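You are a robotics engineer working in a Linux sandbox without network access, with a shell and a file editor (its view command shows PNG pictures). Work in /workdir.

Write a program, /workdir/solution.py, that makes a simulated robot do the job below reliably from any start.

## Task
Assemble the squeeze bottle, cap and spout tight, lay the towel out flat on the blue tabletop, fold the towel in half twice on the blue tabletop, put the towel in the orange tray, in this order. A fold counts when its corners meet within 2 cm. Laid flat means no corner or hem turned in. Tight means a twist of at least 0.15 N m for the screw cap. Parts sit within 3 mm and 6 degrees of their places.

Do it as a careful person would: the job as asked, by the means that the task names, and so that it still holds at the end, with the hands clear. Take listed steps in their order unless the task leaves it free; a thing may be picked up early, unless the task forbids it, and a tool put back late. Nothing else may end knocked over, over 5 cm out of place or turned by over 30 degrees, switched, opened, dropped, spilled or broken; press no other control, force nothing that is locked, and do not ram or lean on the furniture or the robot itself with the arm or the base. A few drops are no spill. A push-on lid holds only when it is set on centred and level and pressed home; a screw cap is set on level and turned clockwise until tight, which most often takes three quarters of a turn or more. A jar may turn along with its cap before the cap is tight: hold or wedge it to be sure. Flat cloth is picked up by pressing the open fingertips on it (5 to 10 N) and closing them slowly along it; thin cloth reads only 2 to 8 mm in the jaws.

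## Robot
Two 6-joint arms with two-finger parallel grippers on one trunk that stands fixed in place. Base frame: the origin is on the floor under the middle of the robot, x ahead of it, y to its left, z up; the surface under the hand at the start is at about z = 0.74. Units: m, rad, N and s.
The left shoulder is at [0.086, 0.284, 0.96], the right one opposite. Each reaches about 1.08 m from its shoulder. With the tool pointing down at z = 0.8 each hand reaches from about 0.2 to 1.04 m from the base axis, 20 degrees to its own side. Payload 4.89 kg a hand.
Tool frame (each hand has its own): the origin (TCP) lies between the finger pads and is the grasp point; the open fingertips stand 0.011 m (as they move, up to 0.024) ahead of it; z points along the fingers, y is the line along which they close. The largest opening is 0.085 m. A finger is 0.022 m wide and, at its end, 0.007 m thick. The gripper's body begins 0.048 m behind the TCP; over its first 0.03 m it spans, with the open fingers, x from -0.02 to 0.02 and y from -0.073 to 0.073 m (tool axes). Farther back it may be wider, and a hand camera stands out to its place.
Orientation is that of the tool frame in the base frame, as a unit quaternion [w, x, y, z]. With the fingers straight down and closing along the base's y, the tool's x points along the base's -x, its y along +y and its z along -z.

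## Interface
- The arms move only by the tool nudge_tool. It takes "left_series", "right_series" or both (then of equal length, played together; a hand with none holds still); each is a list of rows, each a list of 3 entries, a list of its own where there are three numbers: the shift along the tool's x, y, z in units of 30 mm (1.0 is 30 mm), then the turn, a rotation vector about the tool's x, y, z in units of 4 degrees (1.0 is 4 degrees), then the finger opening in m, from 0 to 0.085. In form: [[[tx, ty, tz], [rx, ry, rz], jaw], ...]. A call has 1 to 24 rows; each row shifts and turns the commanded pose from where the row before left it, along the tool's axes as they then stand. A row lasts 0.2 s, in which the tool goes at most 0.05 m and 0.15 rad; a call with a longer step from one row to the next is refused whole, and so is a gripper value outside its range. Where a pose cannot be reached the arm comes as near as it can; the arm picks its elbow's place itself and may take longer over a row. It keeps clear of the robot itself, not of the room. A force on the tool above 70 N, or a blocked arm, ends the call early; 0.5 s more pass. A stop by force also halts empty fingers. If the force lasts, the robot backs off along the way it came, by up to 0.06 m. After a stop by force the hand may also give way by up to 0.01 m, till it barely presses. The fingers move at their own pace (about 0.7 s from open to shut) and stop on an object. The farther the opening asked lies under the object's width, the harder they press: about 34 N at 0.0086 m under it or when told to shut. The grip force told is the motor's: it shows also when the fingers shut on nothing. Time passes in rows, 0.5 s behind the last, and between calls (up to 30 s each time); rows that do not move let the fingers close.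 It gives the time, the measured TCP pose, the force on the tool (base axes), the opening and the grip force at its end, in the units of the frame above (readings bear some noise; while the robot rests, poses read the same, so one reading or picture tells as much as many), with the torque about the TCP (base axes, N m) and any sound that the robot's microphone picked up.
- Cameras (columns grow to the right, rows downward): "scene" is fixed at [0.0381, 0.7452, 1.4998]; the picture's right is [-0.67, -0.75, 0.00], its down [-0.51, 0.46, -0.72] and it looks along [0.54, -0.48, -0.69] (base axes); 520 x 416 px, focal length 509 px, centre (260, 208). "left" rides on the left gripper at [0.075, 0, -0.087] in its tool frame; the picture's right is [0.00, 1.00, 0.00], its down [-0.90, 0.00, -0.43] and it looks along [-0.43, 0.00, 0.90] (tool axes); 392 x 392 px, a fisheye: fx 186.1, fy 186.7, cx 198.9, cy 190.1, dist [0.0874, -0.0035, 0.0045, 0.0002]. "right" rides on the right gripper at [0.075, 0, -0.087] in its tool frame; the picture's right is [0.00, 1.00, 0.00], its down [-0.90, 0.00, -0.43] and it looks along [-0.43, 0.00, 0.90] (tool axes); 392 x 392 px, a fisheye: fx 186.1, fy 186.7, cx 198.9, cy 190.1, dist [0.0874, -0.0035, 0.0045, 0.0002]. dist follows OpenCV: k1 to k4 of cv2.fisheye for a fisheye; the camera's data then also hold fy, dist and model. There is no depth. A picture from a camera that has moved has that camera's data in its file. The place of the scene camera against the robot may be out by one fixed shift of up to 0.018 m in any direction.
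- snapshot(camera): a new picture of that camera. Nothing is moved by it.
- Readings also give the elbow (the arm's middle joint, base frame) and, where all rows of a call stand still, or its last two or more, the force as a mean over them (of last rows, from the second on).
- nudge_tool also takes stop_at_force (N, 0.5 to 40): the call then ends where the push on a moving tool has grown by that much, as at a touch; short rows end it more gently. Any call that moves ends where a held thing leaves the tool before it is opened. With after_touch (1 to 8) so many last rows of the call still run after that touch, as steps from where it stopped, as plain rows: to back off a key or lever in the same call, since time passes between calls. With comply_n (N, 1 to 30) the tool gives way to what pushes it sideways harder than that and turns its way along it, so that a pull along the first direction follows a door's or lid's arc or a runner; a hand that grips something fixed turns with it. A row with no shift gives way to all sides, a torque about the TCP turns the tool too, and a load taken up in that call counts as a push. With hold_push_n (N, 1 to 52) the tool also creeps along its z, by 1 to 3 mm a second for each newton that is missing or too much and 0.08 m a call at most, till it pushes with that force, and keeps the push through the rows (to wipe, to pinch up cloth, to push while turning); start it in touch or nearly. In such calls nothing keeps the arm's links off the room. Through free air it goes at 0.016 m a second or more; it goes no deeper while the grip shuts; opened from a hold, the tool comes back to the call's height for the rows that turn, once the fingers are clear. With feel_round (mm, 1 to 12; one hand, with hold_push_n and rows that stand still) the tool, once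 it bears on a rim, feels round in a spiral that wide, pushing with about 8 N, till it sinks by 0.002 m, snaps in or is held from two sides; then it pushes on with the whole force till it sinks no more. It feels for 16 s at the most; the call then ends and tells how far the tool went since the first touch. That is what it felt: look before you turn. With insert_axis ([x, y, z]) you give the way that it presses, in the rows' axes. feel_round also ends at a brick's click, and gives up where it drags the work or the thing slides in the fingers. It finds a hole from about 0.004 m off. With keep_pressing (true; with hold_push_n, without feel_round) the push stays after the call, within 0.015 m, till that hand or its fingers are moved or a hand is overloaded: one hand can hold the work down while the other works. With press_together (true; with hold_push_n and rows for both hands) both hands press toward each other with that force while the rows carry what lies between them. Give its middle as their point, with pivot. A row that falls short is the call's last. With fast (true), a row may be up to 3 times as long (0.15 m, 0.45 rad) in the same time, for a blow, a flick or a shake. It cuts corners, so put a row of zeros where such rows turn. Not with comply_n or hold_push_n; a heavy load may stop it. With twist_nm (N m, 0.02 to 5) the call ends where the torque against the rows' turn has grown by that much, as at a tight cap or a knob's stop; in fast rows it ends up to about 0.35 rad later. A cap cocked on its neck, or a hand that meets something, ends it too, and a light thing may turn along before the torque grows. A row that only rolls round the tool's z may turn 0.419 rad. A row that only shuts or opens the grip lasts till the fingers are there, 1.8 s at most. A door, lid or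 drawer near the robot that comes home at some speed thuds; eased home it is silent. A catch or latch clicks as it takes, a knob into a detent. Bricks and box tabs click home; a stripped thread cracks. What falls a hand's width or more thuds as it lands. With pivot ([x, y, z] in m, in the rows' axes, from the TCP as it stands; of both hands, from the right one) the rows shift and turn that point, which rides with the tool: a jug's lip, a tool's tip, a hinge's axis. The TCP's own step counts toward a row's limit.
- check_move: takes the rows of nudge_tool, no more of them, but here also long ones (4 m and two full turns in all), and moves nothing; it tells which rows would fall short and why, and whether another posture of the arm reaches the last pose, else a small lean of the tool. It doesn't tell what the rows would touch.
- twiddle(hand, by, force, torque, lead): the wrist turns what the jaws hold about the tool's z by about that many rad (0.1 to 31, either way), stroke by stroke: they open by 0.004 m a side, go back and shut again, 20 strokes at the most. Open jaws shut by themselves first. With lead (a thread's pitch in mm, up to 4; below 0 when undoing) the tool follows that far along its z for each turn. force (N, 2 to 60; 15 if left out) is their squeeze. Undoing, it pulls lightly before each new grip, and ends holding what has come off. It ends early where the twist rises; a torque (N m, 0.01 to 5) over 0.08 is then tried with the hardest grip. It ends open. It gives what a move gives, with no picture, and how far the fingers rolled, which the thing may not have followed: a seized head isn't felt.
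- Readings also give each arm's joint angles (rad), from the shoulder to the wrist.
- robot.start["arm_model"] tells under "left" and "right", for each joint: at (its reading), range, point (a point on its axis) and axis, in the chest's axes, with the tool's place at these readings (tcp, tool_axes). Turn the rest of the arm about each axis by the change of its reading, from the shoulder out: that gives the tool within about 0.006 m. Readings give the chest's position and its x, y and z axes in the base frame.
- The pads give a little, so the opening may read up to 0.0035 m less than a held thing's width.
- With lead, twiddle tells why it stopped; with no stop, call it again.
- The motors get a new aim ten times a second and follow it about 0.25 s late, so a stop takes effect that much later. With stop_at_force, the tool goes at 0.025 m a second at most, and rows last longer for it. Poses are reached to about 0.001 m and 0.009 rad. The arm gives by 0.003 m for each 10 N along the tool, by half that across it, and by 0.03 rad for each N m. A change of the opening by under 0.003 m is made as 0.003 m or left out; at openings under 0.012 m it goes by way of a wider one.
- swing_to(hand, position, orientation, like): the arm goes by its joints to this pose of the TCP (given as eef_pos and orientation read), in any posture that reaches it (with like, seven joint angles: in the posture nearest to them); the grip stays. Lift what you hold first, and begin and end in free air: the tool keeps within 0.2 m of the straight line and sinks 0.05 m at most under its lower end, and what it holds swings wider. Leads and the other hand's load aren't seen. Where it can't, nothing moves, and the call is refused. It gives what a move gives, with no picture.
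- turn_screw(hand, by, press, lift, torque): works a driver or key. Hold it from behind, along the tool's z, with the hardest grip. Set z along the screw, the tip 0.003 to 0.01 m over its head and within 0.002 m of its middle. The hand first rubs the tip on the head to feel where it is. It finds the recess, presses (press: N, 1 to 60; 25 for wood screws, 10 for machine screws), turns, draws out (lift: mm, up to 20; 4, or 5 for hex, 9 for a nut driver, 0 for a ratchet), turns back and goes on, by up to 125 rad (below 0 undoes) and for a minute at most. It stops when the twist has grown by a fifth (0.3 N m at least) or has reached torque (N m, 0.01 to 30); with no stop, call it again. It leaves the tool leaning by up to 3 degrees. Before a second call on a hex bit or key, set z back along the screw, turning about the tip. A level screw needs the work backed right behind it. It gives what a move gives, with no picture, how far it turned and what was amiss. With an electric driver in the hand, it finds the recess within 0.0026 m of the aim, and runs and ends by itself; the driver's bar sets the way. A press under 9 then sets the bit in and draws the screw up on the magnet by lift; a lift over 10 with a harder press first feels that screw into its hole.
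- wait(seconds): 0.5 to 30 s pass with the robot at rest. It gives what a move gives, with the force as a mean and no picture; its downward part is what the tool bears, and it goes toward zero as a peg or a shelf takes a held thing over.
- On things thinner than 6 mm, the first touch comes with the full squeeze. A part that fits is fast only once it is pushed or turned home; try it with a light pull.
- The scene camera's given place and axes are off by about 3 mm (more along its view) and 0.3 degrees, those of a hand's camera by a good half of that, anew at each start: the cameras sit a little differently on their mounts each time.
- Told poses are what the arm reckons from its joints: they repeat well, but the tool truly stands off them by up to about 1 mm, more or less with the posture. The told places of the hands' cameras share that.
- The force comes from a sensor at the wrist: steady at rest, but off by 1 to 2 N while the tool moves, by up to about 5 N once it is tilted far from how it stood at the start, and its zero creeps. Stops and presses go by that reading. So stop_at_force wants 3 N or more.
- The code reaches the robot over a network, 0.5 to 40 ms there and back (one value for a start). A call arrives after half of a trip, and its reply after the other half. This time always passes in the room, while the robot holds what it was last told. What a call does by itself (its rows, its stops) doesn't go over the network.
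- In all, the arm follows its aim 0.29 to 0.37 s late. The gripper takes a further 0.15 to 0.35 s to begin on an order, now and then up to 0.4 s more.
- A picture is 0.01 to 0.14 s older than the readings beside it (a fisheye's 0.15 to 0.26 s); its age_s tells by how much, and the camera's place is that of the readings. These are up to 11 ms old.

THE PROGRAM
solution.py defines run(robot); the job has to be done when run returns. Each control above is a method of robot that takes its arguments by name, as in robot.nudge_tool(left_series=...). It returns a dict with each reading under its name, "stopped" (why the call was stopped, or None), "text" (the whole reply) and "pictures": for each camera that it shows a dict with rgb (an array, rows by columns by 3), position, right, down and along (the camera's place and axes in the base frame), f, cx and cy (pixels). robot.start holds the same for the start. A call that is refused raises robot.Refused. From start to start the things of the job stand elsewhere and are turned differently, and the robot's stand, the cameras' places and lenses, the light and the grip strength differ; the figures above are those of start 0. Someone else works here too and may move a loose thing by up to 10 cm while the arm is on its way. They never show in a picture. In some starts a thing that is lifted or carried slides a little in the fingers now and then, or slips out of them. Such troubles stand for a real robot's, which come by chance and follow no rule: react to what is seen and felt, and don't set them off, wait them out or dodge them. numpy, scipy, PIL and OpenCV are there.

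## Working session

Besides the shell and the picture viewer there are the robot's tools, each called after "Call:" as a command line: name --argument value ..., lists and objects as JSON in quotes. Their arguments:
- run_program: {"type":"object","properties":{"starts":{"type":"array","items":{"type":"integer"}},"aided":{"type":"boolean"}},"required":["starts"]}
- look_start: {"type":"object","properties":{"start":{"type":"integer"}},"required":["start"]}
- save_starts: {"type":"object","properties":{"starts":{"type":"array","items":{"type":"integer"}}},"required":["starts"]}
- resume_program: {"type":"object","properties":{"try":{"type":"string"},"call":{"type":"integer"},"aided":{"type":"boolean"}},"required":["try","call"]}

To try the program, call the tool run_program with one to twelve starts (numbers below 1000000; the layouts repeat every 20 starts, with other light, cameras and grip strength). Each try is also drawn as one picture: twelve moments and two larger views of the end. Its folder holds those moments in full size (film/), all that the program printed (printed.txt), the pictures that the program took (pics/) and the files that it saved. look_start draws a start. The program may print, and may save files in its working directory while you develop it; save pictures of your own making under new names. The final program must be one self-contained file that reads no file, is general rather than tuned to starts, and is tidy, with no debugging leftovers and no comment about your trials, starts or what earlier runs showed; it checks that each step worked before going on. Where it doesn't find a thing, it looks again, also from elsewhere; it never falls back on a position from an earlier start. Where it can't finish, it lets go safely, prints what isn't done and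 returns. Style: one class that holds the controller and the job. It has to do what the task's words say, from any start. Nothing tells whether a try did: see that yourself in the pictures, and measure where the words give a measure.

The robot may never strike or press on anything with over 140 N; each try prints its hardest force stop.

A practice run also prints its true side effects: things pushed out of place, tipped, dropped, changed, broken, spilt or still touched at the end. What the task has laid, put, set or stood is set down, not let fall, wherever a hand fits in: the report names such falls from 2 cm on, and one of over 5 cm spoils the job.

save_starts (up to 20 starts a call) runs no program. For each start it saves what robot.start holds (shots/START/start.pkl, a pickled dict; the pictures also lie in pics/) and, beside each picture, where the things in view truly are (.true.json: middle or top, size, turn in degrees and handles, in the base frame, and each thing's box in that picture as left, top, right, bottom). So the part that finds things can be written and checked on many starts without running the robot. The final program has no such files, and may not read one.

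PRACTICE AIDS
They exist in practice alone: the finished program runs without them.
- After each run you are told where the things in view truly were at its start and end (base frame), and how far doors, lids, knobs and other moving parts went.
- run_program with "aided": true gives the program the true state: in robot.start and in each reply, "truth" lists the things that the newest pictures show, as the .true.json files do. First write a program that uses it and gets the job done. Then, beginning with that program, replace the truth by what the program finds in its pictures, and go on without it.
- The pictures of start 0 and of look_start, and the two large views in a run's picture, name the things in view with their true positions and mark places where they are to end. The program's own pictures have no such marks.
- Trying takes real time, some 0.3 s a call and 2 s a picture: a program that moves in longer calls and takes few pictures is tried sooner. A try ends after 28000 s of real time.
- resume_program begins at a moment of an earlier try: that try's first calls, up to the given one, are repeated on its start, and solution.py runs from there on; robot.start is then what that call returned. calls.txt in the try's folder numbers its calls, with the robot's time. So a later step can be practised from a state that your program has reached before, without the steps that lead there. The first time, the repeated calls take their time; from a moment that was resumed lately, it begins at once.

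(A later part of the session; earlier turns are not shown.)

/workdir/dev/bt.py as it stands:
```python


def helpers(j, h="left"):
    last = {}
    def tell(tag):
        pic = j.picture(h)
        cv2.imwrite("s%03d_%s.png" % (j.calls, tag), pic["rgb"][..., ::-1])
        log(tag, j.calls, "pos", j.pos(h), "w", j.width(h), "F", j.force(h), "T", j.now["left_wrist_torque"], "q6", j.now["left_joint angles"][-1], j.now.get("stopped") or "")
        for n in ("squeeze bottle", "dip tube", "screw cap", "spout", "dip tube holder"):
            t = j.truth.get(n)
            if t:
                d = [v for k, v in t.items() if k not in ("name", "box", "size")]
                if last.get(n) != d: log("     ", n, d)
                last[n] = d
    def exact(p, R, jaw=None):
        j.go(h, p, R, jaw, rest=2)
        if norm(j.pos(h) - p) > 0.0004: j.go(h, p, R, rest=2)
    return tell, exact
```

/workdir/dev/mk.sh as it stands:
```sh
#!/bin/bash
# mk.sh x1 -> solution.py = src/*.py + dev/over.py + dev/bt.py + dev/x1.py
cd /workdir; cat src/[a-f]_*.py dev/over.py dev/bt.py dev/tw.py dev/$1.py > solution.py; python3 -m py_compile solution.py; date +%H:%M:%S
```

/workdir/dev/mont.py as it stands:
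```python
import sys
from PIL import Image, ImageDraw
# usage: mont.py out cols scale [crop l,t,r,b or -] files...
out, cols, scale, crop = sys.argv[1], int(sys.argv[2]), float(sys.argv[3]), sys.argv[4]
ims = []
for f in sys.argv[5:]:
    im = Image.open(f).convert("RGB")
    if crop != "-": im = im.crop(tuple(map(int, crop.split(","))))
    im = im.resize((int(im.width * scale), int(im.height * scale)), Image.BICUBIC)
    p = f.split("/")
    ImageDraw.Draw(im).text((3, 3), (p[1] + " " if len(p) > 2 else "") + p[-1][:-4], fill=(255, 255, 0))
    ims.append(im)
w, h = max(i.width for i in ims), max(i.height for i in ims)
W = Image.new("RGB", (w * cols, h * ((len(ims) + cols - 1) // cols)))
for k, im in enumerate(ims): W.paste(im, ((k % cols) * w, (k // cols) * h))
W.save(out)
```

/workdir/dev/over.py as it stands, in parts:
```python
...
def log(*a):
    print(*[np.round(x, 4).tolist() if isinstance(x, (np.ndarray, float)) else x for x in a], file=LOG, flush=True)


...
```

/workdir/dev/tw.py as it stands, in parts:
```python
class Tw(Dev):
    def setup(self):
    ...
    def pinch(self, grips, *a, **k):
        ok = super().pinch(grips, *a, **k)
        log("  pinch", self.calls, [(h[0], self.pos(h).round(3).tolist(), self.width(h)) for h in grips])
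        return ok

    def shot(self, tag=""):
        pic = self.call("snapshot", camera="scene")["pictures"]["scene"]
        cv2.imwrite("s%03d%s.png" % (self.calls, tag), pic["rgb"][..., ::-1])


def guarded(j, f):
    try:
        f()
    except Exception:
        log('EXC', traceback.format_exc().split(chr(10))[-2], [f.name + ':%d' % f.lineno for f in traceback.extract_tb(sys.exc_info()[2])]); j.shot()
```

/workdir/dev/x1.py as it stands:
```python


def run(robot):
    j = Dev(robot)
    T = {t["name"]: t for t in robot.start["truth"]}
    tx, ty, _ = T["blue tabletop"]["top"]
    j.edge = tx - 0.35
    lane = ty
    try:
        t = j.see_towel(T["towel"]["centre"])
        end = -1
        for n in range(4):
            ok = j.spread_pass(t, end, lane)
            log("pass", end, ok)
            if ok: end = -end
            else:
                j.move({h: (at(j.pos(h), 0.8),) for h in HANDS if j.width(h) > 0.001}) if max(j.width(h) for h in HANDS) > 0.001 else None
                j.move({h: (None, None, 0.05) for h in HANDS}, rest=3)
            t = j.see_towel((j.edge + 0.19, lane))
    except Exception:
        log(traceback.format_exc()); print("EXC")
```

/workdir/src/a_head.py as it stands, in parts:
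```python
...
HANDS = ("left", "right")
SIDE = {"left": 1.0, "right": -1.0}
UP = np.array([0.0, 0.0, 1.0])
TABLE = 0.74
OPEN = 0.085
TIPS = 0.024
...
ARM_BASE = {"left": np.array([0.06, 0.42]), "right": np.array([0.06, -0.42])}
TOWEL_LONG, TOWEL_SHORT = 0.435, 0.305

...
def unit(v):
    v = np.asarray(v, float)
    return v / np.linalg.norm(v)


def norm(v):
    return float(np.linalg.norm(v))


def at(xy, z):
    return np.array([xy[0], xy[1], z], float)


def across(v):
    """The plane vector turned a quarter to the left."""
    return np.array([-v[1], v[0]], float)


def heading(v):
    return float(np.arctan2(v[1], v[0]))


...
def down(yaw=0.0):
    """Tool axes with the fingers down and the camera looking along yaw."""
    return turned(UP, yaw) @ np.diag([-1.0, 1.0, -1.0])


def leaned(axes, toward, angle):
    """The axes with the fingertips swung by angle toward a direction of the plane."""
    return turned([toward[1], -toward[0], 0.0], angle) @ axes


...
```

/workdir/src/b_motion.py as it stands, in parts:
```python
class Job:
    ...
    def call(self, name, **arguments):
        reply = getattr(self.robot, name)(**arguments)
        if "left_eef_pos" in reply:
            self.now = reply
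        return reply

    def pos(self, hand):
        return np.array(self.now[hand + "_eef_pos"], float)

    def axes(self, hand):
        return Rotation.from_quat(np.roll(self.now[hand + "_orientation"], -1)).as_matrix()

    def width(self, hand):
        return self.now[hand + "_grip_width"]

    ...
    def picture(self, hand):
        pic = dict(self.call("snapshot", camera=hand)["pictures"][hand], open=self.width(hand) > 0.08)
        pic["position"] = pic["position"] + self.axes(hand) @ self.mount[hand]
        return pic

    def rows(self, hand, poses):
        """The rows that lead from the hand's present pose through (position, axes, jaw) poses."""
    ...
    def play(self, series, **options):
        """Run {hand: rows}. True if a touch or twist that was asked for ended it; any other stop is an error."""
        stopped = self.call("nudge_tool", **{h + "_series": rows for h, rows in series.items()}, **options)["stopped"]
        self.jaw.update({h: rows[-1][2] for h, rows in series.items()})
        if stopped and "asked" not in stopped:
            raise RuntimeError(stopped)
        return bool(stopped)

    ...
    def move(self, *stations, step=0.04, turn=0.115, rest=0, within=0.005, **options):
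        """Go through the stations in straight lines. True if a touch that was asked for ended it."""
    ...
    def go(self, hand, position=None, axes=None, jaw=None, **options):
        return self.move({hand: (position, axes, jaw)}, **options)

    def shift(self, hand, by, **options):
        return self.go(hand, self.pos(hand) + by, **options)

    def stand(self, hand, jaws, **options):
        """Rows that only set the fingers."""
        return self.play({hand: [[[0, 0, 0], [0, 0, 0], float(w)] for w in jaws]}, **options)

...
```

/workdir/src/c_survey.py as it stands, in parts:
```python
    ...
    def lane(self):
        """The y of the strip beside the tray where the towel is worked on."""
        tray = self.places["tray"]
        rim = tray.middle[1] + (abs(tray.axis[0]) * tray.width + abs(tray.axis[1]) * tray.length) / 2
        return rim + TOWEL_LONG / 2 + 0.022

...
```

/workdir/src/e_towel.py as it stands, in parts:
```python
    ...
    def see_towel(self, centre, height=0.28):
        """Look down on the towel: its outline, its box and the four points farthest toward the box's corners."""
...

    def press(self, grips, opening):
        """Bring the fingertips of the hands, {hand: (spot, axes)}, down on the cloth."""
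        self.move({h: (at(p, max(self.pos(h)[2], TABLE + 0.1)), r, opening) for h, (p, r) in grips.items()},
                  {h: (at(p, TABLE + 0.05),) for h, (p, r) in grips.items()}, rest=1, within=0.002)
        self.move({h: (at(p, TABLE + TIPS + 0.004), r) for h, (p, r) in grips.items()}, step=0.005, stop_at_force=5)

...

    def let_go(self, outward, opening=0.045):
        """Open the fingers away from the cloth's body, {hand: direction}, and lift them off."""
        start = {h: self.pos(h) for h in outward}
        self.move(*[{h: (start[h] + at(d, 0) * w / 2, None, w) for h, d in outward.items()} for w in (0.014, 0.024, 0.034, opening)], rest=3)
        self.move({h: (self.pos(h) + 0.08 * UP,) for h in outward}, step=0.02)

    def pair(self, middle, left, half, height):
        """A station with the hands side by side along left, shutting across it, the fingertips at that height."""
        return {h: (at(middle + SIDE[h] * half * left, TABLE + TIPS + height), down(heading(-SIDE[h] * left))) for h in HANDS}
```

Call:
resume_program --try "011_start0" --call 44 --aided true

```text
start 0: the program ran to its end; ended at 145 s after 19 calls; force stops 0; side effects: none; picture: runs/020_start0/film.png
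truly, at the start (base frame, m): squeeze bottle middle [0.739, 0.541, 0.804], turned -37.0 degrees; dip tube middle [0.734, 0.434, 0.806], turned -59.0 degrees; screw cap middle [0.469, 0.439, 0.752], turned -122.0 degrees; spout middle [0.759, 0.385, 0.806], turned -59.0 degrees; towel middle [0.65, 0.091, 0.76], its own corners [[0.599, 0.023, 0.741], [0.655, -0.021, 0.743], [0.639, 0.209, 0.741], [0.576, 0.231, 0.741]], 28% lying open; blue tabletop top [0.72, 0.05, 0.74], turned 90.0 degrees; tray top [0.61, -0.315, 0.744], turned -90.0 degrees; dip tube holder middle [0.747, 0.413, 0.765], turned -59.0 degrees
truly, at the end (base frame, m): squeeze bottle middle [0.739, 0.541, 0.804], turned -37.0 degrees; dip tube middle [0.734, 0.434, 0.806], turned -59.0 degrees; screw cap middle [0.469, 0.439, 0.752], turned -122.0 degrees; spout middle [0.759, 0.385, 0.806], turned -59.0 degrees; towel middle [0.591, 0.049, 0.744], its own corners [[0.521, -0.167, 0.744], [0.538, -0.162, 0.754], [0.545, 0.268, 0.755], [0.527, 0.264, 0.741]], 49% lying open; blue tabletop top [0.72, 0.05, 0.74], turned 90.0 degrees; tray top [0.61, -0.315, 0.744], turned -90.0 degrees; squeeze bottle leaflet middle [0.947, 0.279, 0.873], turned -86.0 degrees; orange tray middle [0.61, -0.315, 0.757], turned -90.0 degrees; washed small beaker middle [0.99, -0.05, 0.776], turned -110.0 degrees
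```

```bash
cd /workdir && grep -v "^     " runs/020_start0/log.txt | cut -c1-700; python3 dev/mont.py /tmp/m.png 2 1 - runs/020_start0/m0*.png runs/020_start0/s0*.png; cut -c1-250 runs/020_start0/trace.txt
```

```text
see 2 t 108.2 share 1.043 sides [0.437, 0.449, 0.304, 0.304] true 1.0 0.755 [[0.411, -0.169, 0.741], [0.714, -0.164, 0.741], [0.72, 0.269, 0.742], [0.412, 0.267, 0.741]]
  pinch 7 [('l', [0.568, 0.259, 0.766], 0.0043), ('r', [0.566, -0.161, 0.766], 0.0023)]
see 17 t 144.9 share 0.538 sides [0.451, 0.449, 0.145, 0.147] true 0.49 0.758 [20, 23]
leftfar left hand would fall short: row 3 (row 3: the arm would meet the other arm; short by 0.023 m and 0.0 rad; no clear posture reaches the last pose from here; it does with the tool turned by [0.0, -0.262, 0.0] rad about the base axes)
right hand would fall short: row 3 (row 3: the arm would meet the other arm; short by 0.023 m and 0.0 rad; another posture of the arm reaches the last pose)
leftnear left hand would fall short: row 3 (row 3: the arm would meet the other arm; short by 0.012 m and 0.0 rad; no clear posture reaches the last pose from here; it does with the tool turned by [0.0, -0.262, 0.0] rad about the base axes)
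right hand would fall short: row 3 (row 3: the arm would meet the other arm; short by 0.012 m and 0.0 rad; another posture of the arm reaches the last pose)
1 nudge_tool t=108.2 {} | l [0.3999, 0.5201, 1.0404] F[1.4, 0.7, -1.5] T[-0.09, 0.19, -0.01] w0.0846 | r [0.6258, 0.0372, 1.0199] F[0.6, 0.0, 0.0] T[0.01, 0.08, -0.02] w0.0850 []
3 nudge_tool t=113.5 {} | l [0.5668, 0.2592, 0.7893] F[0.7, 0.7, 0.6] T[-0.09, 0.11, -0.01] w0.0406 | r [0.5654, -0.1622, 0.7911] F[0.7, 0.2, 0.3] T[-0.05, 0.1, 0.01] w0.0398 []
4 wait t=114.5 {'seconds': 0.5} | l [0.5669, 0.2592, 0.7894] F[0.8, 0.7, 0.5] T[-0.1, 0.1, -0.02] w0.0406 | r [0.5655, -0.1622, 0.7912] F[1.0, -0.1, 0.2] T[0.0, 0.13, 0.01] w0.0398 []
5 nudge_tool t=115.6 {} | l [0.5669, 0.2574, 0.7894] F[0.7, 0.9, 0.2] T[-0.13, 0.1, 0.0] w0.0406 | r [0.5647, -0.16, 0.7899] F[1.0, 0.0, 0.3] T[0.0, 0.12, 0.01] w0.0398 []
6 nudge_tool t=117.3 {'stop_at_force': 5} | l [0.5669, 0.2589, 0.768] F[0.1, 0.9, -0.1] T[-0.13, 0.0, -0.01] w0.0406 | r [0.5652, -0.1608, 0.7679] F[0.8, 0.2, 0.3] T[-0.04, 0.11, 0.0] w0.0398 []
7 nudge_tool t=126.3 {'hold_push_n': 7} | l [0.5676, 0.2587, 0.7664] F[0.7, -0.7, 6.2] T[-0.1, 0.02, 0.0] w0.0043 | r [0.5656, -0.1607, 0.7658] F[1.1, 1.4, 6.7] T[0.04, 0.02, -0.01] w0.0023 []
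8 nudge_tool t=129.4 {} | l [0.5671, 0.2578, 0.9104] F[0.8, -0.2, -0.7] T[0.0, 0.13, -0.01] w0.0023 | r [0.5647, -0.1606, 0.9099] F[0.6, 0.4, 0.0] T[-0.05, 0.08, -0.03] w0.0023 []
10 nudge_tool t=131.5 {} | l [0.5072, 0.2588, 0.9143] F[1.2, 0.5, -1.3] T[-0.07, 0.18, -0.01] w0.0023 | r [0.5049, -0.1601, 0.9142] F[1.1, 0.1, -0.3] T[0.0, 0.16, -0.02] w0.0023 []
11 nudge_tool t=136.4 {} | l [0.6572, 0.2567, 0.7693] F[0.6, 0.1, 1.3] T[0.01, 0.2, -0.01] w0.0023 | r [0.6556, -0.1611, 0.7691] F[0.5, 0.0, 0.7] T[0.0, 0.16, 0.0] w0.0023 []
13 nudge_tool t=138.5 {} | l [0.6799, 0.2567, 0.7695] F[0.5, -0.1, 0.1] T[0.02, 0.07, -0.01] w0.0449 | r [0.6776, -0.1611, 0.7689] F[0.3, 0.1, 0.0] T[-0.04, 0.03, -0.02] w0.0452 []
14 nudge_tool t=140.0 {} | l [0.6796, 0.2568, 0.849] F[0.9, 0.3, -1.1] T[-0.03, 0.13, -0.01] w0.0449 | r [0.6773, -0.161, 0.8492] F[0.4, 0.3, 0.1] T[-0.05, 0.05, -0.03] w0.0452 []
15 nudge_tool t=141.3 {} | l [0.6793, 0.2566, 0.9103] F[0.7, 0.5, -0.2] T[-0.07, 0.1, 0.0] w0.0449 | r [0.6767, -0.1611, 0.91] F[0.4, 0.2, 0.0] T[-0.03, 0.04, -0.03] w0.0452 []
16 nudge_tool t=144.9 {} | l [0.4003, 0.5203, 1.0394] F[1.0, 1.0, -0.7] T[-0.14, 0.14, 0.0] w0.0846 | r [0.6259, 0.0379, 1.0197] F[0.7, -0.3, 0.1] T[0.03, 0.07, -0.01] w0.0850 []
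```

View /tmp/m.png

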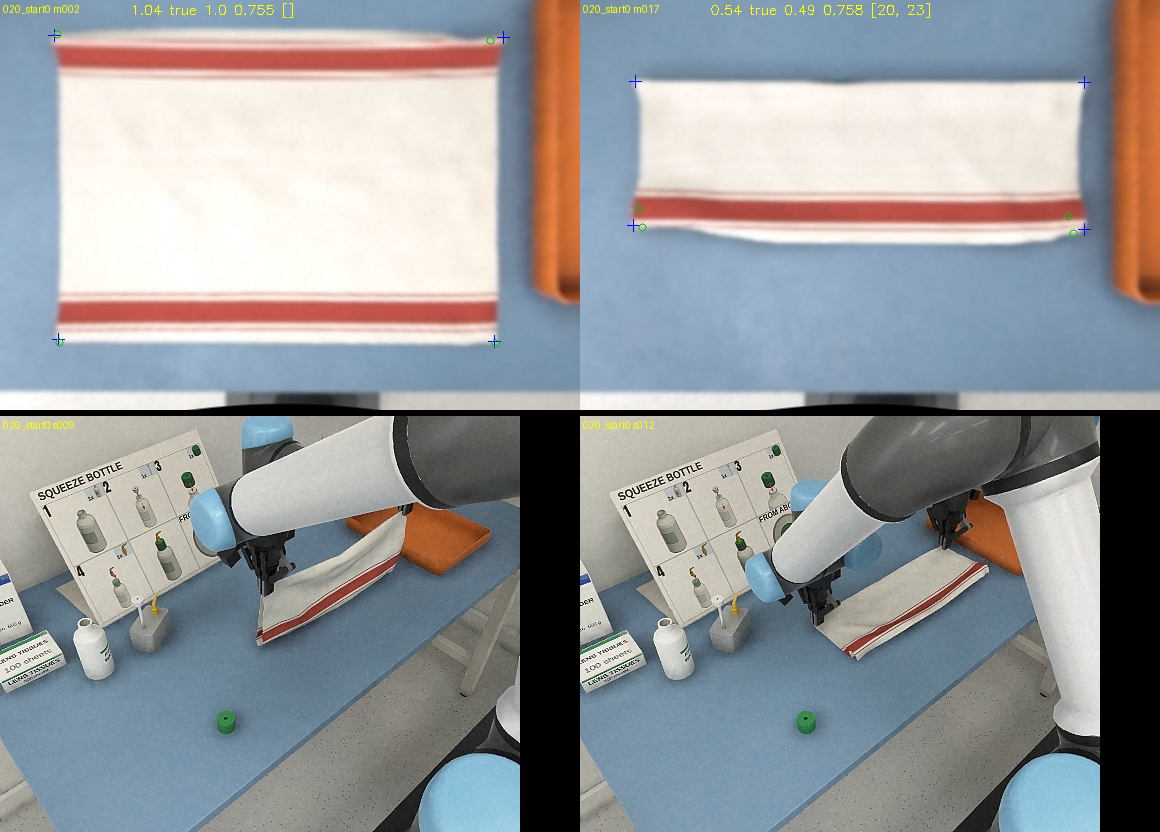

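```bash
cd /workdir && cat >> dev/tw.py <<'E'


def peek(j, hand, spot, toward, tag, dist=0.07):
    R = leaned(down(heading(toward)), toward, np.radians(35))
    p = at(spot, TABLE + 0.06) - at(toward, 0) * dist
    j.move({hand: (at(p, TABLE + 0.15), R, OPEN)}, {hand: (p,)}, rest=1)
    pic = j.picture(hand)
    cv2.imwrite("k%03d%s.png" % (j.calls, tag), pic["rgb"][..., ::-1])
    log(" peek", tag, j.calls, j.now["time"], j.truth["towel"]["own_corners"], j.truth["towel"]["top_z"])
E
cat > dev/y2.py <<'E'


def run(robot):
    j = Tw(robot); j.setup()
    def f():
        peek(j, "left", (0.535, 0.266), np.array([0, -1.]), "a", 0.04)
        j.call("wait", seconds=20)
        peek(j, "left", (0.535, 0.266), np.array([0, -1.]), "b", 0.04)
        j.press({"left": (np.array([0.545, 0.257]), down(-np.pi / 2))}, 0.0)
        j.stand("left", [0] * 10, hold_push_n=15)
        j.shift("left", 0.05 * UP)
        peek(j, "left", (0.535, 0.266), np.array([0, -1.]), "c", 0.04)
    guarded(j, f)
E
dev/mk.sh y2; tail -3 runs/020_start0/calls.txt
```

```text
06:14:04
61 145.0 s snapshot
62 145.2 s check_move
63 145.2 s check_move
```

Call:
resume_program --try "020_start0" --call 61 --aided true

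```text
start 0: the program ran to its end; ended at 185 s after 13 calls; force stops 0; side effects: none; picture: runs/021_start0/film.png
truly, at the start (base frame, m): squeeze bottle middle [0.739, 0.541, 0.804], turned -37.0 degrees; dip tube middle [0.734, 0.434, 0.806], turned -59.0 degrees; screw cap middle [0.469, 0.439, 0.752], turned -122.0 degrees; spout middle [0.759, 0.385, 0.806], turned -59.0 degrees; towel middle [0.65, 0.091, 0.76], its own corners [[0.599, 0.023, 0.741], [0.655, -0.021, 0.743], [0.639, 0.209, 0.741], [0.576, 0.231, 0.741]], 28% lying open; blue tabletop top [0.72, 0.05, 0.74], turned 90.0 degrees; tray top [0.61, -0.315, 0.744], turned -90.0 degrees; dip tube holder middle [0.747, 0.413, 0.765], turned -59.0 degrees
truly, at the end (base frame, m): squeeze bottle middle [0.739, 0.541, 0.804], turned -37.0 degrees; dip tube middle [0.734, 0.434, 0.806], turned -59.0 degrees; screw cap middle [0.469, 0.439, 0.752], turned -122.0 degrees; spout middle [0.759, 0.385, 0.806], turned -59.0 degrees; towel middle [0.59, 0.049, 0.744], its own corners [[0.521, -0.167, 0.744], [0.537, -0.162, 0.754], [0.544, 0.267, 0.752], [0.518, 0.263, 0.741]], 49% lying open; blue tabletop top [0.72, 0.05, 0.74], turned 90.0 degrees; tray top [0.61, -0.315, 0.744], turned -90.0 degrees; dip tube holder middle [0.747, 0.413, 0.765], turned -59.0 degrees; squeeze bottle leaflet middle [0.947, 0.279, 0.873], turned -86.0 degrees; orange tray middle [0.61, -0.315, 0.757], turned -90.0 degrees; washed small beaker middle [0.99, -0.05, 0.776], turned -110.0 degrees
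```

```bash
cd /workdir; grep -v "^     " runs/021_start0/log.txt | cut -c1-700; python3 dev/mont.py /tmp/m.png 3 1.3 50,60,350,330 runs/021_start0/k0*.png
```

```text
 peek a 2 149.4 [[0.521, -0.167, 0.744], [0.538, -0.162, 0.754], [0.545, 0.268, 0.755], [0.527, 0.264, 0.741]] 0.758
 peek b 5 172.1 [[0.521, -0.167, 0.744], [0.538, -0.162, 0.754], [0.545, 0.268, 0.755], [0.527, 0.264, 0.741]] 0.758
 peek c 13 184.8 [[0.521, -0.167, 0.744], [0.537, -0.162, 0.754], [0.544, 0.267, 0.752], [0.518, 0.263, 0.741]] 0.758
```

View /tmp/m.png

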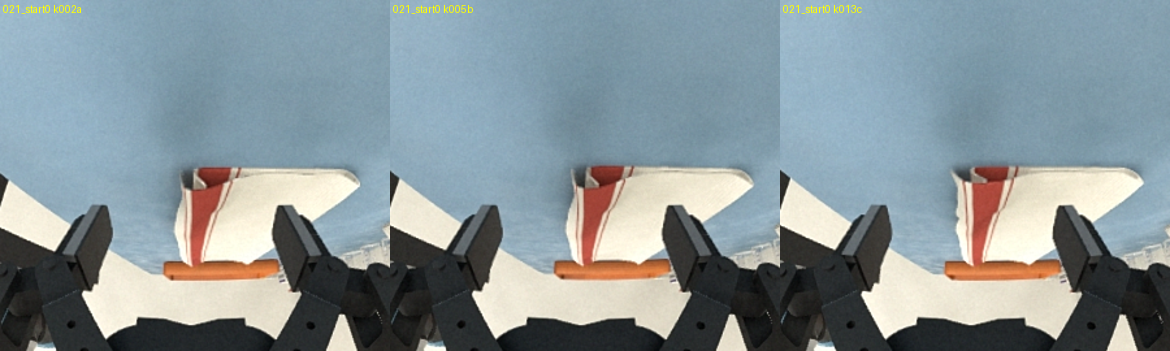

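```bash
cd /workdir && python3 dev/mont.py /tmp/m.png 2 3.2 220,80,420,260 runs/020_start0/s009.png runs/020_start0/s012.png
```

```text
(no output)
```

View /tmp/m.png

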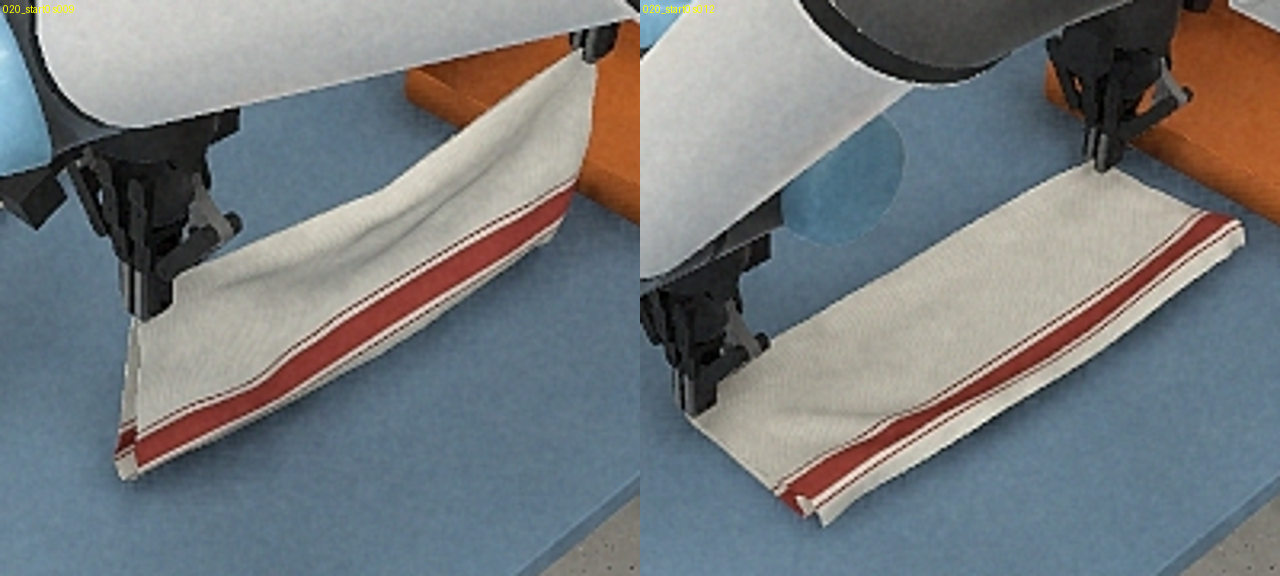

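```bash
cd /workdir && cat >> src/e_towel.py <<'E'

    def slide(self, grips, by, push=4):
        """Press the shut fingertips on the cloth and draw it over the table."""
        self.press(grips, 0.0)
        count = max(1, round(norm(by) / 0.005))
        self.play({h: [[[0, 0, 0], [0, 0, 0], 0.0]] * 5 + [[(self.axes(h).T @ at(by, 0) / count / 0.03).tolist(), [0, 0, 0], 0.0]] * count
                   for h in grips}, hold_push_n=push)
        self.move({h: (self.pos(h) + 0.05 * UP,) for h in grips}, step=0.02)
E
cat > dev/y3.py <<'E'


def run(robot):
    j = Tw(robot); j.setup()
    def f():
        home = np.array([j.edge + .19, j.lane()])
        t = j.see_towel(home)
        end = -1 if j.now["time"] < 120 or j.now["time"] > 190 else 1
        def grips(t, end, inset):
            c = t.corners
            left = unit(c[end, 1] - c[end, -1]); far = -across(left)
            return {h: (c[end, SIDE[h]] - end * inset * far - SIDE[h] * 0.014 * left, down(heading(-SIDE[h] * left))) for h in HANDS}
        j.slide(grips(t, end, 0.02), end * (0.04 if end > 0 else 0.03) * t.far)
        t = j.see_towel(home)
        j.slide(grips(t, -end, 0.014), 0 * t.far, 8)
        t = j.see_towel(home)
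    guarded(j, f)
E
dev/mk.sh y3
```

```text
06:16:15
```

Call:
resume_program --try "011_start0" --call 44 --aided true

```text
start 0: the program ran to its end; ended at 140 s after 16 calls; force stops 0; side effects: none; picture: runs/022_start0/film.png
truly, at the start (base frame, m): squeeze bottle middle [0.739, 0.541, 0.804], turned -37.0 degrees; dip tube middle [0.734, 0.434, 0.806], turned -59.0 degrees; screw cap middle [0.469, 0.439, 0.752], turned -122.0 degrees; spout middle [0.759, 0.385, 0.806], turned -59.0 degrees; towel middle [0.65, 0.091, 0.76], its own corners [[0.599, 0.023, 0.741], [0.655, -0.021, 0.743], [0.639, 0.209, 0.741], [0.576, 0.231, 0.741]], 28% lying open; blue tabletop top [0.72, 0.05, 0.74], turned 90.0 degrees; tray top [0.61, -0.315, 0.744], turned -90.0 degrees; dip tube holder middle [0.747, 0.413, 0.765], turned -59.0 degrees
truly, at the end (base frame, m): squeeze bottle middle [0.739, 0.541, 0.804], turned -37.0 degrees; dip tube middle [0.734, 0.434, 0.806], turned -59.0 degrees; screw cap middle [0.469, 0.439, 0.752], turned -122.0 degrees; spout middle [0.759, 0.385, 0.806], turned -59.0 degrees; towel middle [0.541, 0.05, 0.741], its own corners [[0.382, -0.169, 0.741], [0.698, -0.165, 0.741], [0.698, 0.269, 0.741], [0.383, 0.267, 0.741]], 100% lying open; blue tabletop top [0.72, 0.05, 0.74], turned 90.0 degrees; tray top [0.61, -0.315, 0.744], turned -90.0 degrees; squeeze bottle leaflet middle [0.947, 0.279, 0.873], turned -86.0 degrees; orange tray middle [0.61, -0.315, 0.757], turned -90.0 degrees; washed small beaker middle [0.99, -0.05, 0.776], turned -110.0 degrees
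```

Call:
resume_program --try "011_start0" --call 65 --aided true

```text
start 0: the program ran to its end; ended at 183 s after 16 calls; force stops 0; side effects: none; picture: runs/023_start0/film.png
truly, at the start (base frame, m): squeeze bottle middle [0.739, 0.541, 0.804], turned -37.0 degrees; dip tube middle [0.734, 0.434, 0.806], turned -59.0 degrees; screw cap middle [0.469, 0.439, 0.752], turned -122.0 degrees; spout middle [0.759, 0.385, 0.806], turned -59.0 degrees; towel middle [0.65, 0.091, 0.76], its own corners [[0.599, 0.023, 0.741], [0.655, -0.021, 0.743], [0.639, 0.209, 0.741], [0.576, 0.231, 0.741]], 28% lying open; blue tabletop top [0.72, 0.05, 0.74], turned 90.0 degrees; tray top [0.61, -0.315, 0.744], turned -90.0 degrees; dip tube holder middle [0.747, 0.413, 0.765], turned -59.0 degrees
truly, at the end (base frame, m): squeeze bottle middle [0.739, 0.541, 0.804], turned -37.0 degrees; dip tube middle [0.734, 0.434, 0.806], turned -59.0 degrees; screw cap middle [0.469, 0.439, 0.752], turned -122.0 degrees; spout middle [0.759, 0.385, 0.806], turned -59.0 degrees; towel middle [0.586, 0.05, 0.741], its own corners [[0.428, -0.167, 0.741], [0.743, -0.165, 0.741], [0.744, 0.269, 0.741], [0.428, 0.268, 0.741]], 100% lying open; blue tabletop top [0.72, 0.05, 0.74], turned 90.0 degrees; tray top [0.61, -0.315, 0.744], turned -90.0 degrees; squeeze bottle leaflet middle [0.947, 0.279, 0.873], turned -86.0 degrees; orange tray middle [0.61, -0.315, 0.757], turned -90.0 degrees; washed small beaker middle [0.99, -0.05, 0.776], turned -110.0 degrees
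```

```bash
cd /workdir; grep -hv "^     " runs/02[23]_start0/log.txt | cut -c1-700; python3 dev/mont.py /tmp/m.png 3 0.75 - runs/02[23]_start0/m0*.png
```

```text
see 2 t 108.2 share 1.043 sides [0.437, 0.449, 0.304, 0.304] true 1.0 0.755 [[0.411, -0.169, 0.741], [0.714, -0.164, 0.741], [0.72, 0.269, 0.742], [0.412, 0.267, 0.741]]
see 9 t 124.4 share 1.054 sides [0.436, 0.442, 0.309, 0.311] true 1.0 0.748 [[0.382, -0.169, 0.741], [0.696, -0.165, 0.741], [0.697, 0.27, 0.741], [0.383, 0.267, 0.741]]
see 16 t 139.7 share 1.058 sides [0.437, 0.439, 0.312, 0.313] true 1.0 0.746 [[0.382, -0.169, 0.741], [0.698, -0.165, 0.741], [0.698, 0.269, 0.741], [0.383, 0.267, 0.741]]
see 2 t 151.2 share 1.021 sides [0.454, 0.441, 0.301, 0.298] true 0.94 0.757 [[0.412, -0.167, 0.741], [0.703, -0.165, 0.741], [0.705, 0.27, 0.741], [0.403, 0.267, 0.741]]
see 9 t 167.8 share 1.061 sides [0.44, 0.439, 0.312, 0.309] true 1.0 0.748 [[0.43, -0.168, 0.741], [0.743, -0.165, 0.741], [0.744, 0.269, 0.741], [0.43, 0.268, 0.741]]
see 16 t 183.1 share 1.06 sides [0.437, 0.438, 0.313, 0.311] true 1.0 0.746 [[0.428, -0.167, 0.741], [0.743, -0.165, 0.741], [0.744, 0.269, 0.741], [0.428, 0.268, 0.741]]
```

View /tmp/m.png

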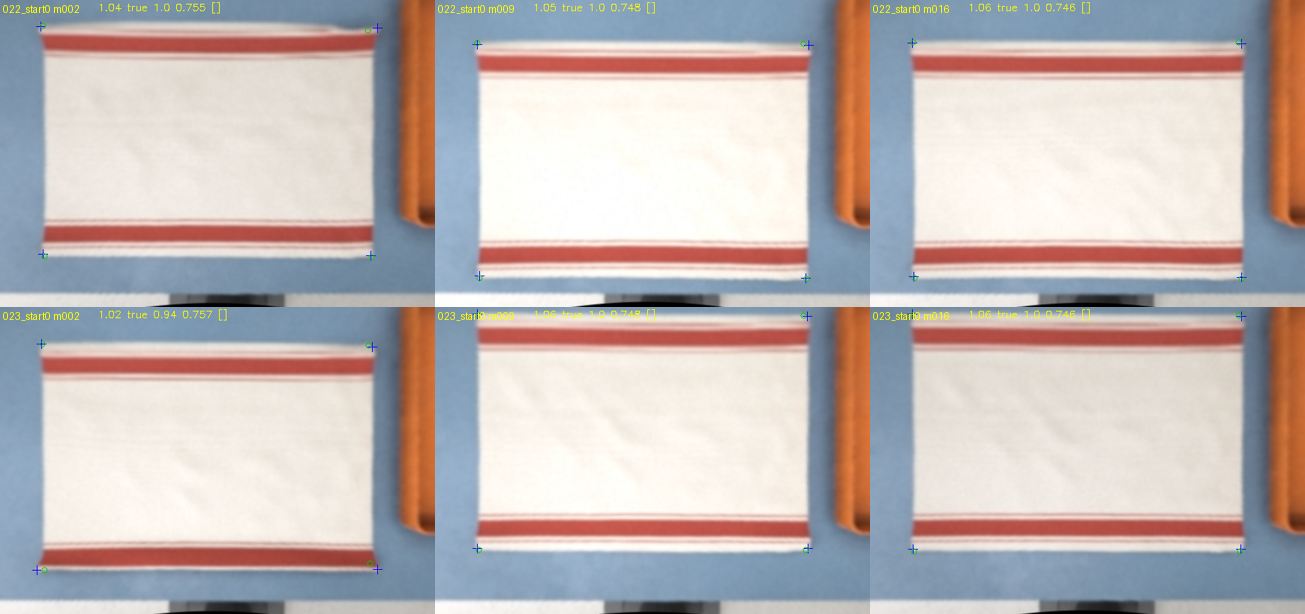

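```bash
cd /workdir && sed -i 's/TOWEL_LONG, TOWEL_SHORT = 0.435, 0.305/TOWEL_LONG, TOWEL_SHORT = 0.435, 0.316/' src/a_head.py
cat > dev/y4.py <<'E'


def fold1(j, t):
    c = t.corners
    ends = {s: (c[-1, s] + c[1, s]) / 2 for s in (-1, 1)}
    mid, left = (ends[1] + ends[-1]) / 2, unit(ends[1] - ends[-1]); far = -across(left)
    half = norm(ends[1] - ends[-1]) / 2 - 0.012
    st = j.pair(mid, left, half, 0)
    j.pinch({h: (p[:2], r) for h, (p, r) in st.items()})
    j.move(j.pair(mid, left, half, 0.16), step=0.015, rest=2)
    j.move(j.pair(mid - .08 * far, left, half, 0.16), step=0.015, rest=2)
    j.move(j.pair(mid - .06 * far, left, half, 0.125), j.pair(mid - .02 * far, left, half, 0.09), j.pair(mid + .06 * far, left, half, 0.015), j.pair(mid + .07 * far, left, half, 0.004), step=0.012)
    j.let_go({h: far for h in HANDS})


def run(robot):
    j = Tw(robot); j.setup()
    def f():
        home = np.array([j.edge + .19, j.lane()])
        fold1(j, j.see_towel(home + [.03, 0]))
        t = j.see_towel(home)
        log("FOLD1 at", j.calls)
        mid = np.mean(list(t.corners.values()), axis=0)
        h = "right"
        j.pinch({h: (mid, down(heading(t.far)))})
        j.go(h, at(mid, TABLE + TIPS + 0.22), step=0.015, rest=2); j.shot()
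        R = down(np.pi / 2)
        P = lambda x, z: {h: (at(home + [x, 0], TABLE + TIPS + z), R)}
        j.move(P(-.1, .22), step=0.015, rest=2); j.shot()
        j.move(P(-.08, .18), P(-.04, .145), P(.09, .015), P(.1, .006), step=0.012)
        j.let_go({h: (1, 0)})
        t = j.see_towel(home)
    guarded(j, f)
E
dev/mk.sh y4; tail -1 runs/023_start0/calls.txt
```

```text
06:19:41
81 183.1 s snapshot
```

Call:
resume_program --try "023_start0" --call 81 --aided true

```text
start 0: the program ran to its end; ended at 258 s after 27 calls; force stops 0; side effects: none; picture: runs/024_start0/film.png
truly, at the start (base frame, m): squeeze bottle middle [0.739, 0.541, 0.804], turned -37.0 degrees; dip tube middle [0.734, 0.434, 0.806], turned -59.0 degrees; screw cap middle [0.469, 0.439, 0.752], turned -122.0 degrees; spout middle [0.759, 0.385, 0.806], turned -59.0 degrees; towel middle [0.65, 0.091, 0.76], its own corners [[0.599, 0.023, 0.741], [0.655, -0.021, 0.743], [0.639, 0.209, 0.741], [0.576, 0.231, 0.741]], 28% lying open; blue tabletop top [0.72, 0.05, 0.74], turned 90.0 degrees; tray top [0.61, -0.315, 0.744], turned -90.0 degrees; dip tube holder middle [0.747, 0.413, 0.765], turned -59.0 degrees
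truly, at the end (base frame, m): squeeze bottle middle [0.739, 0.541, 0.804], turned -37.0 degrees; dip tube middle [0.734, 0.434, 0.806], turned -59.0 degrees; screw cap middle [0.469, 0.439, 0.752], turned -122.0 degrees; spout middle [0.759, 0.385, 0.806], turned -59.0 degrees; towel middle [0.557, 0.033, 0.75], its own corners [[0.485, -0.045, 0.741], [0.465, 0.013, 0.741], [0.436, -0.025, 0.746], [0.446, -0.04, 0.742]], 25% lying open; blue tabletop top [0.72, 0.05, 0.74], turned 90.0 degrees; tray top [0.61, -0.315, 0.744], turned -90.0 degrees; squeeze bottle leaflet middle [0.947, 0.279, 0.873], turned -86.0 degrees; orange tray middle [0.61, -0.315, 0.757], turned -90.0 degrees
```

```bash
cd /workdir; grep -hv "^     " runs/024_start0/log.txt | cut -c1-700; python3 dev/mont.py /tmp/m.png 2 0.9 - runs/024_start0/m0*.png runs/024_start0/s0*.png
```

```text
see 2 t 184.2 share 1.023 sides [0.437, 0.438, 0.313, 0.31] true 1.0 0.746 [[0.428, -0.167, 0.741], [0.743, -0.165, 0.741], [0.744, 0.269, 0.741], [0.428, 0.268, 0.741]]
  pinch 5 [('l', [0.588, 0.256, 0.766], 0.0023), ('r', [0.586, -0.156, 0.766], 0.0023)]
see 13 t 220.0 share 0.503 sides [0.457, 0.449, 0.143, 0.147] true 0.48 0.758 [22, 20]
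FOLD1 at 13
  pinch 16 [('r', [0.601, 0.049, 0.766], 0.0023)]
see 27 t 257.5 share 0.261 sides [0.155, 0.142, 0.215, 0.215] true 0.25 0.777 [61, 53, 48, 39, 56, 18]
```

View /tmp/m.png

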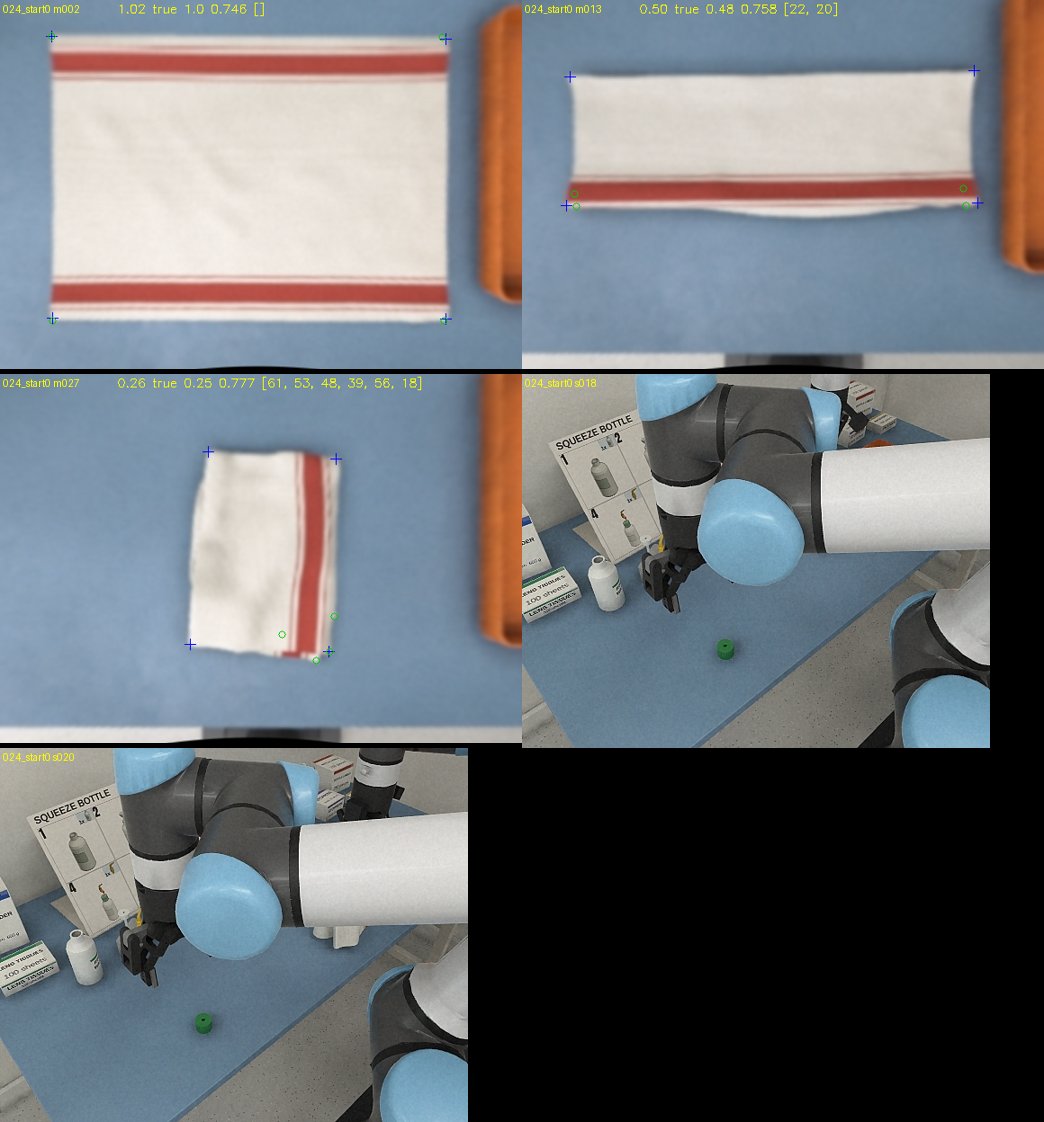

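```bash
cd /workdir && python3 - <<'E'
s=open('src/e_towel.py').read()
a=s.index("    def press(self"); b=s.index("    def let_go")
s=s[:a]+'''    def press(self, station, opening):
        """Bring the fingertips down on the cloth at a station that has them on the table."""
        self.move({h: (at(p, max(self.pos(h)[2], TABLE + 0.1)), r, opening) for h, (p, r) in station.items()},
                  {h: (p + 0.025 * UP,) for h, (p, r) in station.items()}, rest=1, within=0.002)
        self.move({h: (p + 0.004 * UP, r) for h, (p, r) in station.items()}, step=0.005, stop_at_force=5)

    def pinch(self, station, opening=0.04, push=7):
        """Press the open fingers on the cloth and shut them along it. True if every hand holds some."""
        self.press(station, opening)
        jaws = [*[opening] * 5, *np.arange(opening, 0.001, -0.005), 0, 0, 0]
        self.play({h: [[[0, 0, 0], [0, 0, 0], float(w)] for w in jaws] for h in station}, hold_push_n=push)
        return all(self.width(h) > 0.001 for h in station)

'''+s[b:]
a=s.index("    def pair(self"); b=s.index("    def slide")
s=s[:a]+'''    def pair(self, middle, left, half, height):
        """A station with the hands side by side along left, shutting across it, the fingertips at that height."""
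        lean = np.clip(2.5 * (0.11 - half), 0.0, 0.11)
        axes = {h: leaned(down(heading(-SIDE[h] * left)), -SIDE[h] * left, lean) for h in HANDS}
        return {h: (at(middle + SIDE[h] * half * left, TABLE + height) - TIPS * r[:, 2], r) for h, r in axes.items()}

'''+s[b:]
s=s.replace("def slide(self, grips,","def slide(self, station,").replace("self.press(grips, 0.0)","self.press(station, 0.0)").replace("for h in grips}","for h in station}")
open('src/e_towel.py','w').write(s)
E
cat > dev/y5.py <<'E'


def run(robot):
    j = Tw(robot); j.setup()
    def f():
        home = np.array([j.edge + .19, j.lane()])
        t = j.see_towel(home)
        Y = np.array([0, 1.])
        D = lambda a: np.array([np.cos(np.radians(a)), np.sin(np.radians(a))])
        for mid in ((.46, -.11), (.46, .09), (.68, -.11), (.68, .09)):
            mid = np.array(mid)
            for a in (3, 177):
                half = .064
                S = [j.pair(mid, Y, .2, .15), j.pair(mid, D(a), .15, .15), j.pair(mid, D(a), half, .15), j.pair(mid, D(a), half, 0), j.pair(mid, D(a), half, .25), j.pair(mid, D((a + 90) / 2), half, .25), j.pair(mid, Y, half, .25), j.pair(mid - [.1, 0], Y, half, .25), j.pair(mid + [.1, 0], Y, half, 0)]
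                r = j.call("check_move", **{h + "_series": j.rows(h, [(*s[h], 0.04) for s in S]) for h in HANDS})
                log(mid, a, r["text"].replace("\n", " ")[:260])
        c = t.corners
        mid = np.mean(list(c.values()), axis=0)
        lf = -t.far; lf = unit(lf + max(0, 0.02 - lf[1]) * Y)
        half = 0.062
        j.move(j.pair(mid, Y, .2, .15), j.pair(mid, lf, .15, .15))
        j.pinch(j.pair(mid, lf, half, 0))
        j.move(j.pair(mid, lf, half, 0.24), step=0.015, rest=2); j.shot()
        j.move(*[j.pair(mid + (home - [.1, 0] - mid) * k / 6, D(np.degrees(heading(lf)) * (1 - k / 6) + 90 * k / 6), half, .24) for k in range(1, 7)], step=0.015, turn=0.08, rest=3); j.shot()
        P = lambda x, z: j.pair(home + [x, 0], Y, half, z)
        j.move(P(-.08, .185), P(-.04, .15), P(.095, .015), P(.105, .005), step=0.012)
        j.let_go({h: (1, 0) for h in HANDS})
        t = j.see_towel(home)
    guarded(j, f)
E
dev/mk.sh y5
```

```text
06:25:27
```

Call:
resume_program --try "024_start0" --call 94 --aided true

```text
start 0: the program ran to its end; ended at 274 s after 27 calls; force stops 0; side effects: none; picture: runs/025_start0/film.png
truly, at the start (base frame, m): squeeze bottle middle [0.739, 0.541, 0.804], turned -37.0 degrees; dip tube middle [0.734, 0.434, 0.806], turned -59.0 degrees; screw cap middle [0.469, 0.439, 0.752], turned -122.0 degrees; spout middle [0.759, 0.385, 0.806], turned -59.0 degrees; towel middle [0.65, 0.091, 0.76], its own corners [[0.599, 0.023, 0.741], [0.655, -0.021, 0.743], [0.639, 0.209, 0.741], [0.576, 0.231, 0.741]], 28% lying open; blue tabletop top [0.72, 0.05, 0.74], turned 90.0 degrees; tray top [0.61, -0.315, 0.744], turned -90.0 degrees; dip tube holder middle [0.747, 0.413, 0.765],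 turned -59.0 degrees
truly, at the end (base frame, m): squeeze bottle middle [0.739, 0.541, 0.804], turned -37.0 degrees; dip tube middle [0.734, 0.434, 0.806], turned -59.0 degrees; screw cap middle [0.469, 0.439, 0.752], turned -122.0 degrees; spout middle [0.759, 0.385, 0.806], turned -59.0 degrees; towel middle [0.569, 0.049, 0.746], its own corners [[0.454, 0.117, 0.741], [0.469, 0.109, 0.752], [0.46, 0.115, 0.741], [0.491, 0.128, 0.741]], 26% lying open; blue tabletop top [0.72, 0.05, 0.74], turned 90.0 degrees; tray top [0.61, -0.315, 0.744], turned -90.0 degrees; squeeze bottle leaflet middle [0.947, 0.279, 0.873], turned -86.0 degrees; orange tray middle [0.61, -0.315, 0.757], turned -90.0 degrees
```

```bash
cd /workdir; grep -hv "^     " runs/025_start0/log.txt | cut -c1-300; python3 dev/mont.py /tmp/m.png 2 0.9 - runs/025_start0/m0*.png runs/025_start0/s0*.png
```

```text
see 2 t 221.1 share 0.501 sides [0.456, 0.449, 0.143, 0.146] true 0.48 0.758 [22, 20]
[0.46, -0.11] 3 every row is in reach
[0.46, -0.11] 177 left hand would fall short: row 5 (row 5: the arm would meet the other arm; short by 0.199 m and 0.0 rad; another posture of the arm reaches the last pose) right hand would fall short: row 4 (row 4: the arm would meet the other arm; short by 0.124 m and 0.0 ra
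[0.46, 0.09] 3 every row is in reach
[0.46, 0.09] 177 every row is in reach
[0.68, -0.11] 3 left hand would fall short: row 2, 3, 5, 6 (row 2: joint 3 at its end (1 is at the shoulder); short by 0.029 m and 0.175 rad; another posture of the arm reaches the last pose)
[0.68, -0.11] 177 every row is in reach
[0.68, 0.09] 3 left hand would fall short: row 3, 4, 5 (row 3: the arm would meet the other arm; short by 0.005 m and 0.0 rad; another posture of the arm reaches the last pose) right hand would fall short: row 5 (row 5: the arm would meet the other arm; short by 0.232 m and 
[0.68, 0.09] 177 right hand would fall short: row 2, 5 (row 2: joint 3 at its end (1 is at the shoulder); short by 0.016 m and 0.087 rad; another posture of the arm reaches the last pose)
  pinch 15 [('l', [0.536, 0.049, 0.768], 0.0039), ('r', [0.665, 0.048, 0.766], 0.0031)]
see 27 t 274.2 share 0.272 sides [0.148, 0.158, 0.223, 0.223] true 0.26 0.77 [20, 6, 15, 39, 31, 34]
```

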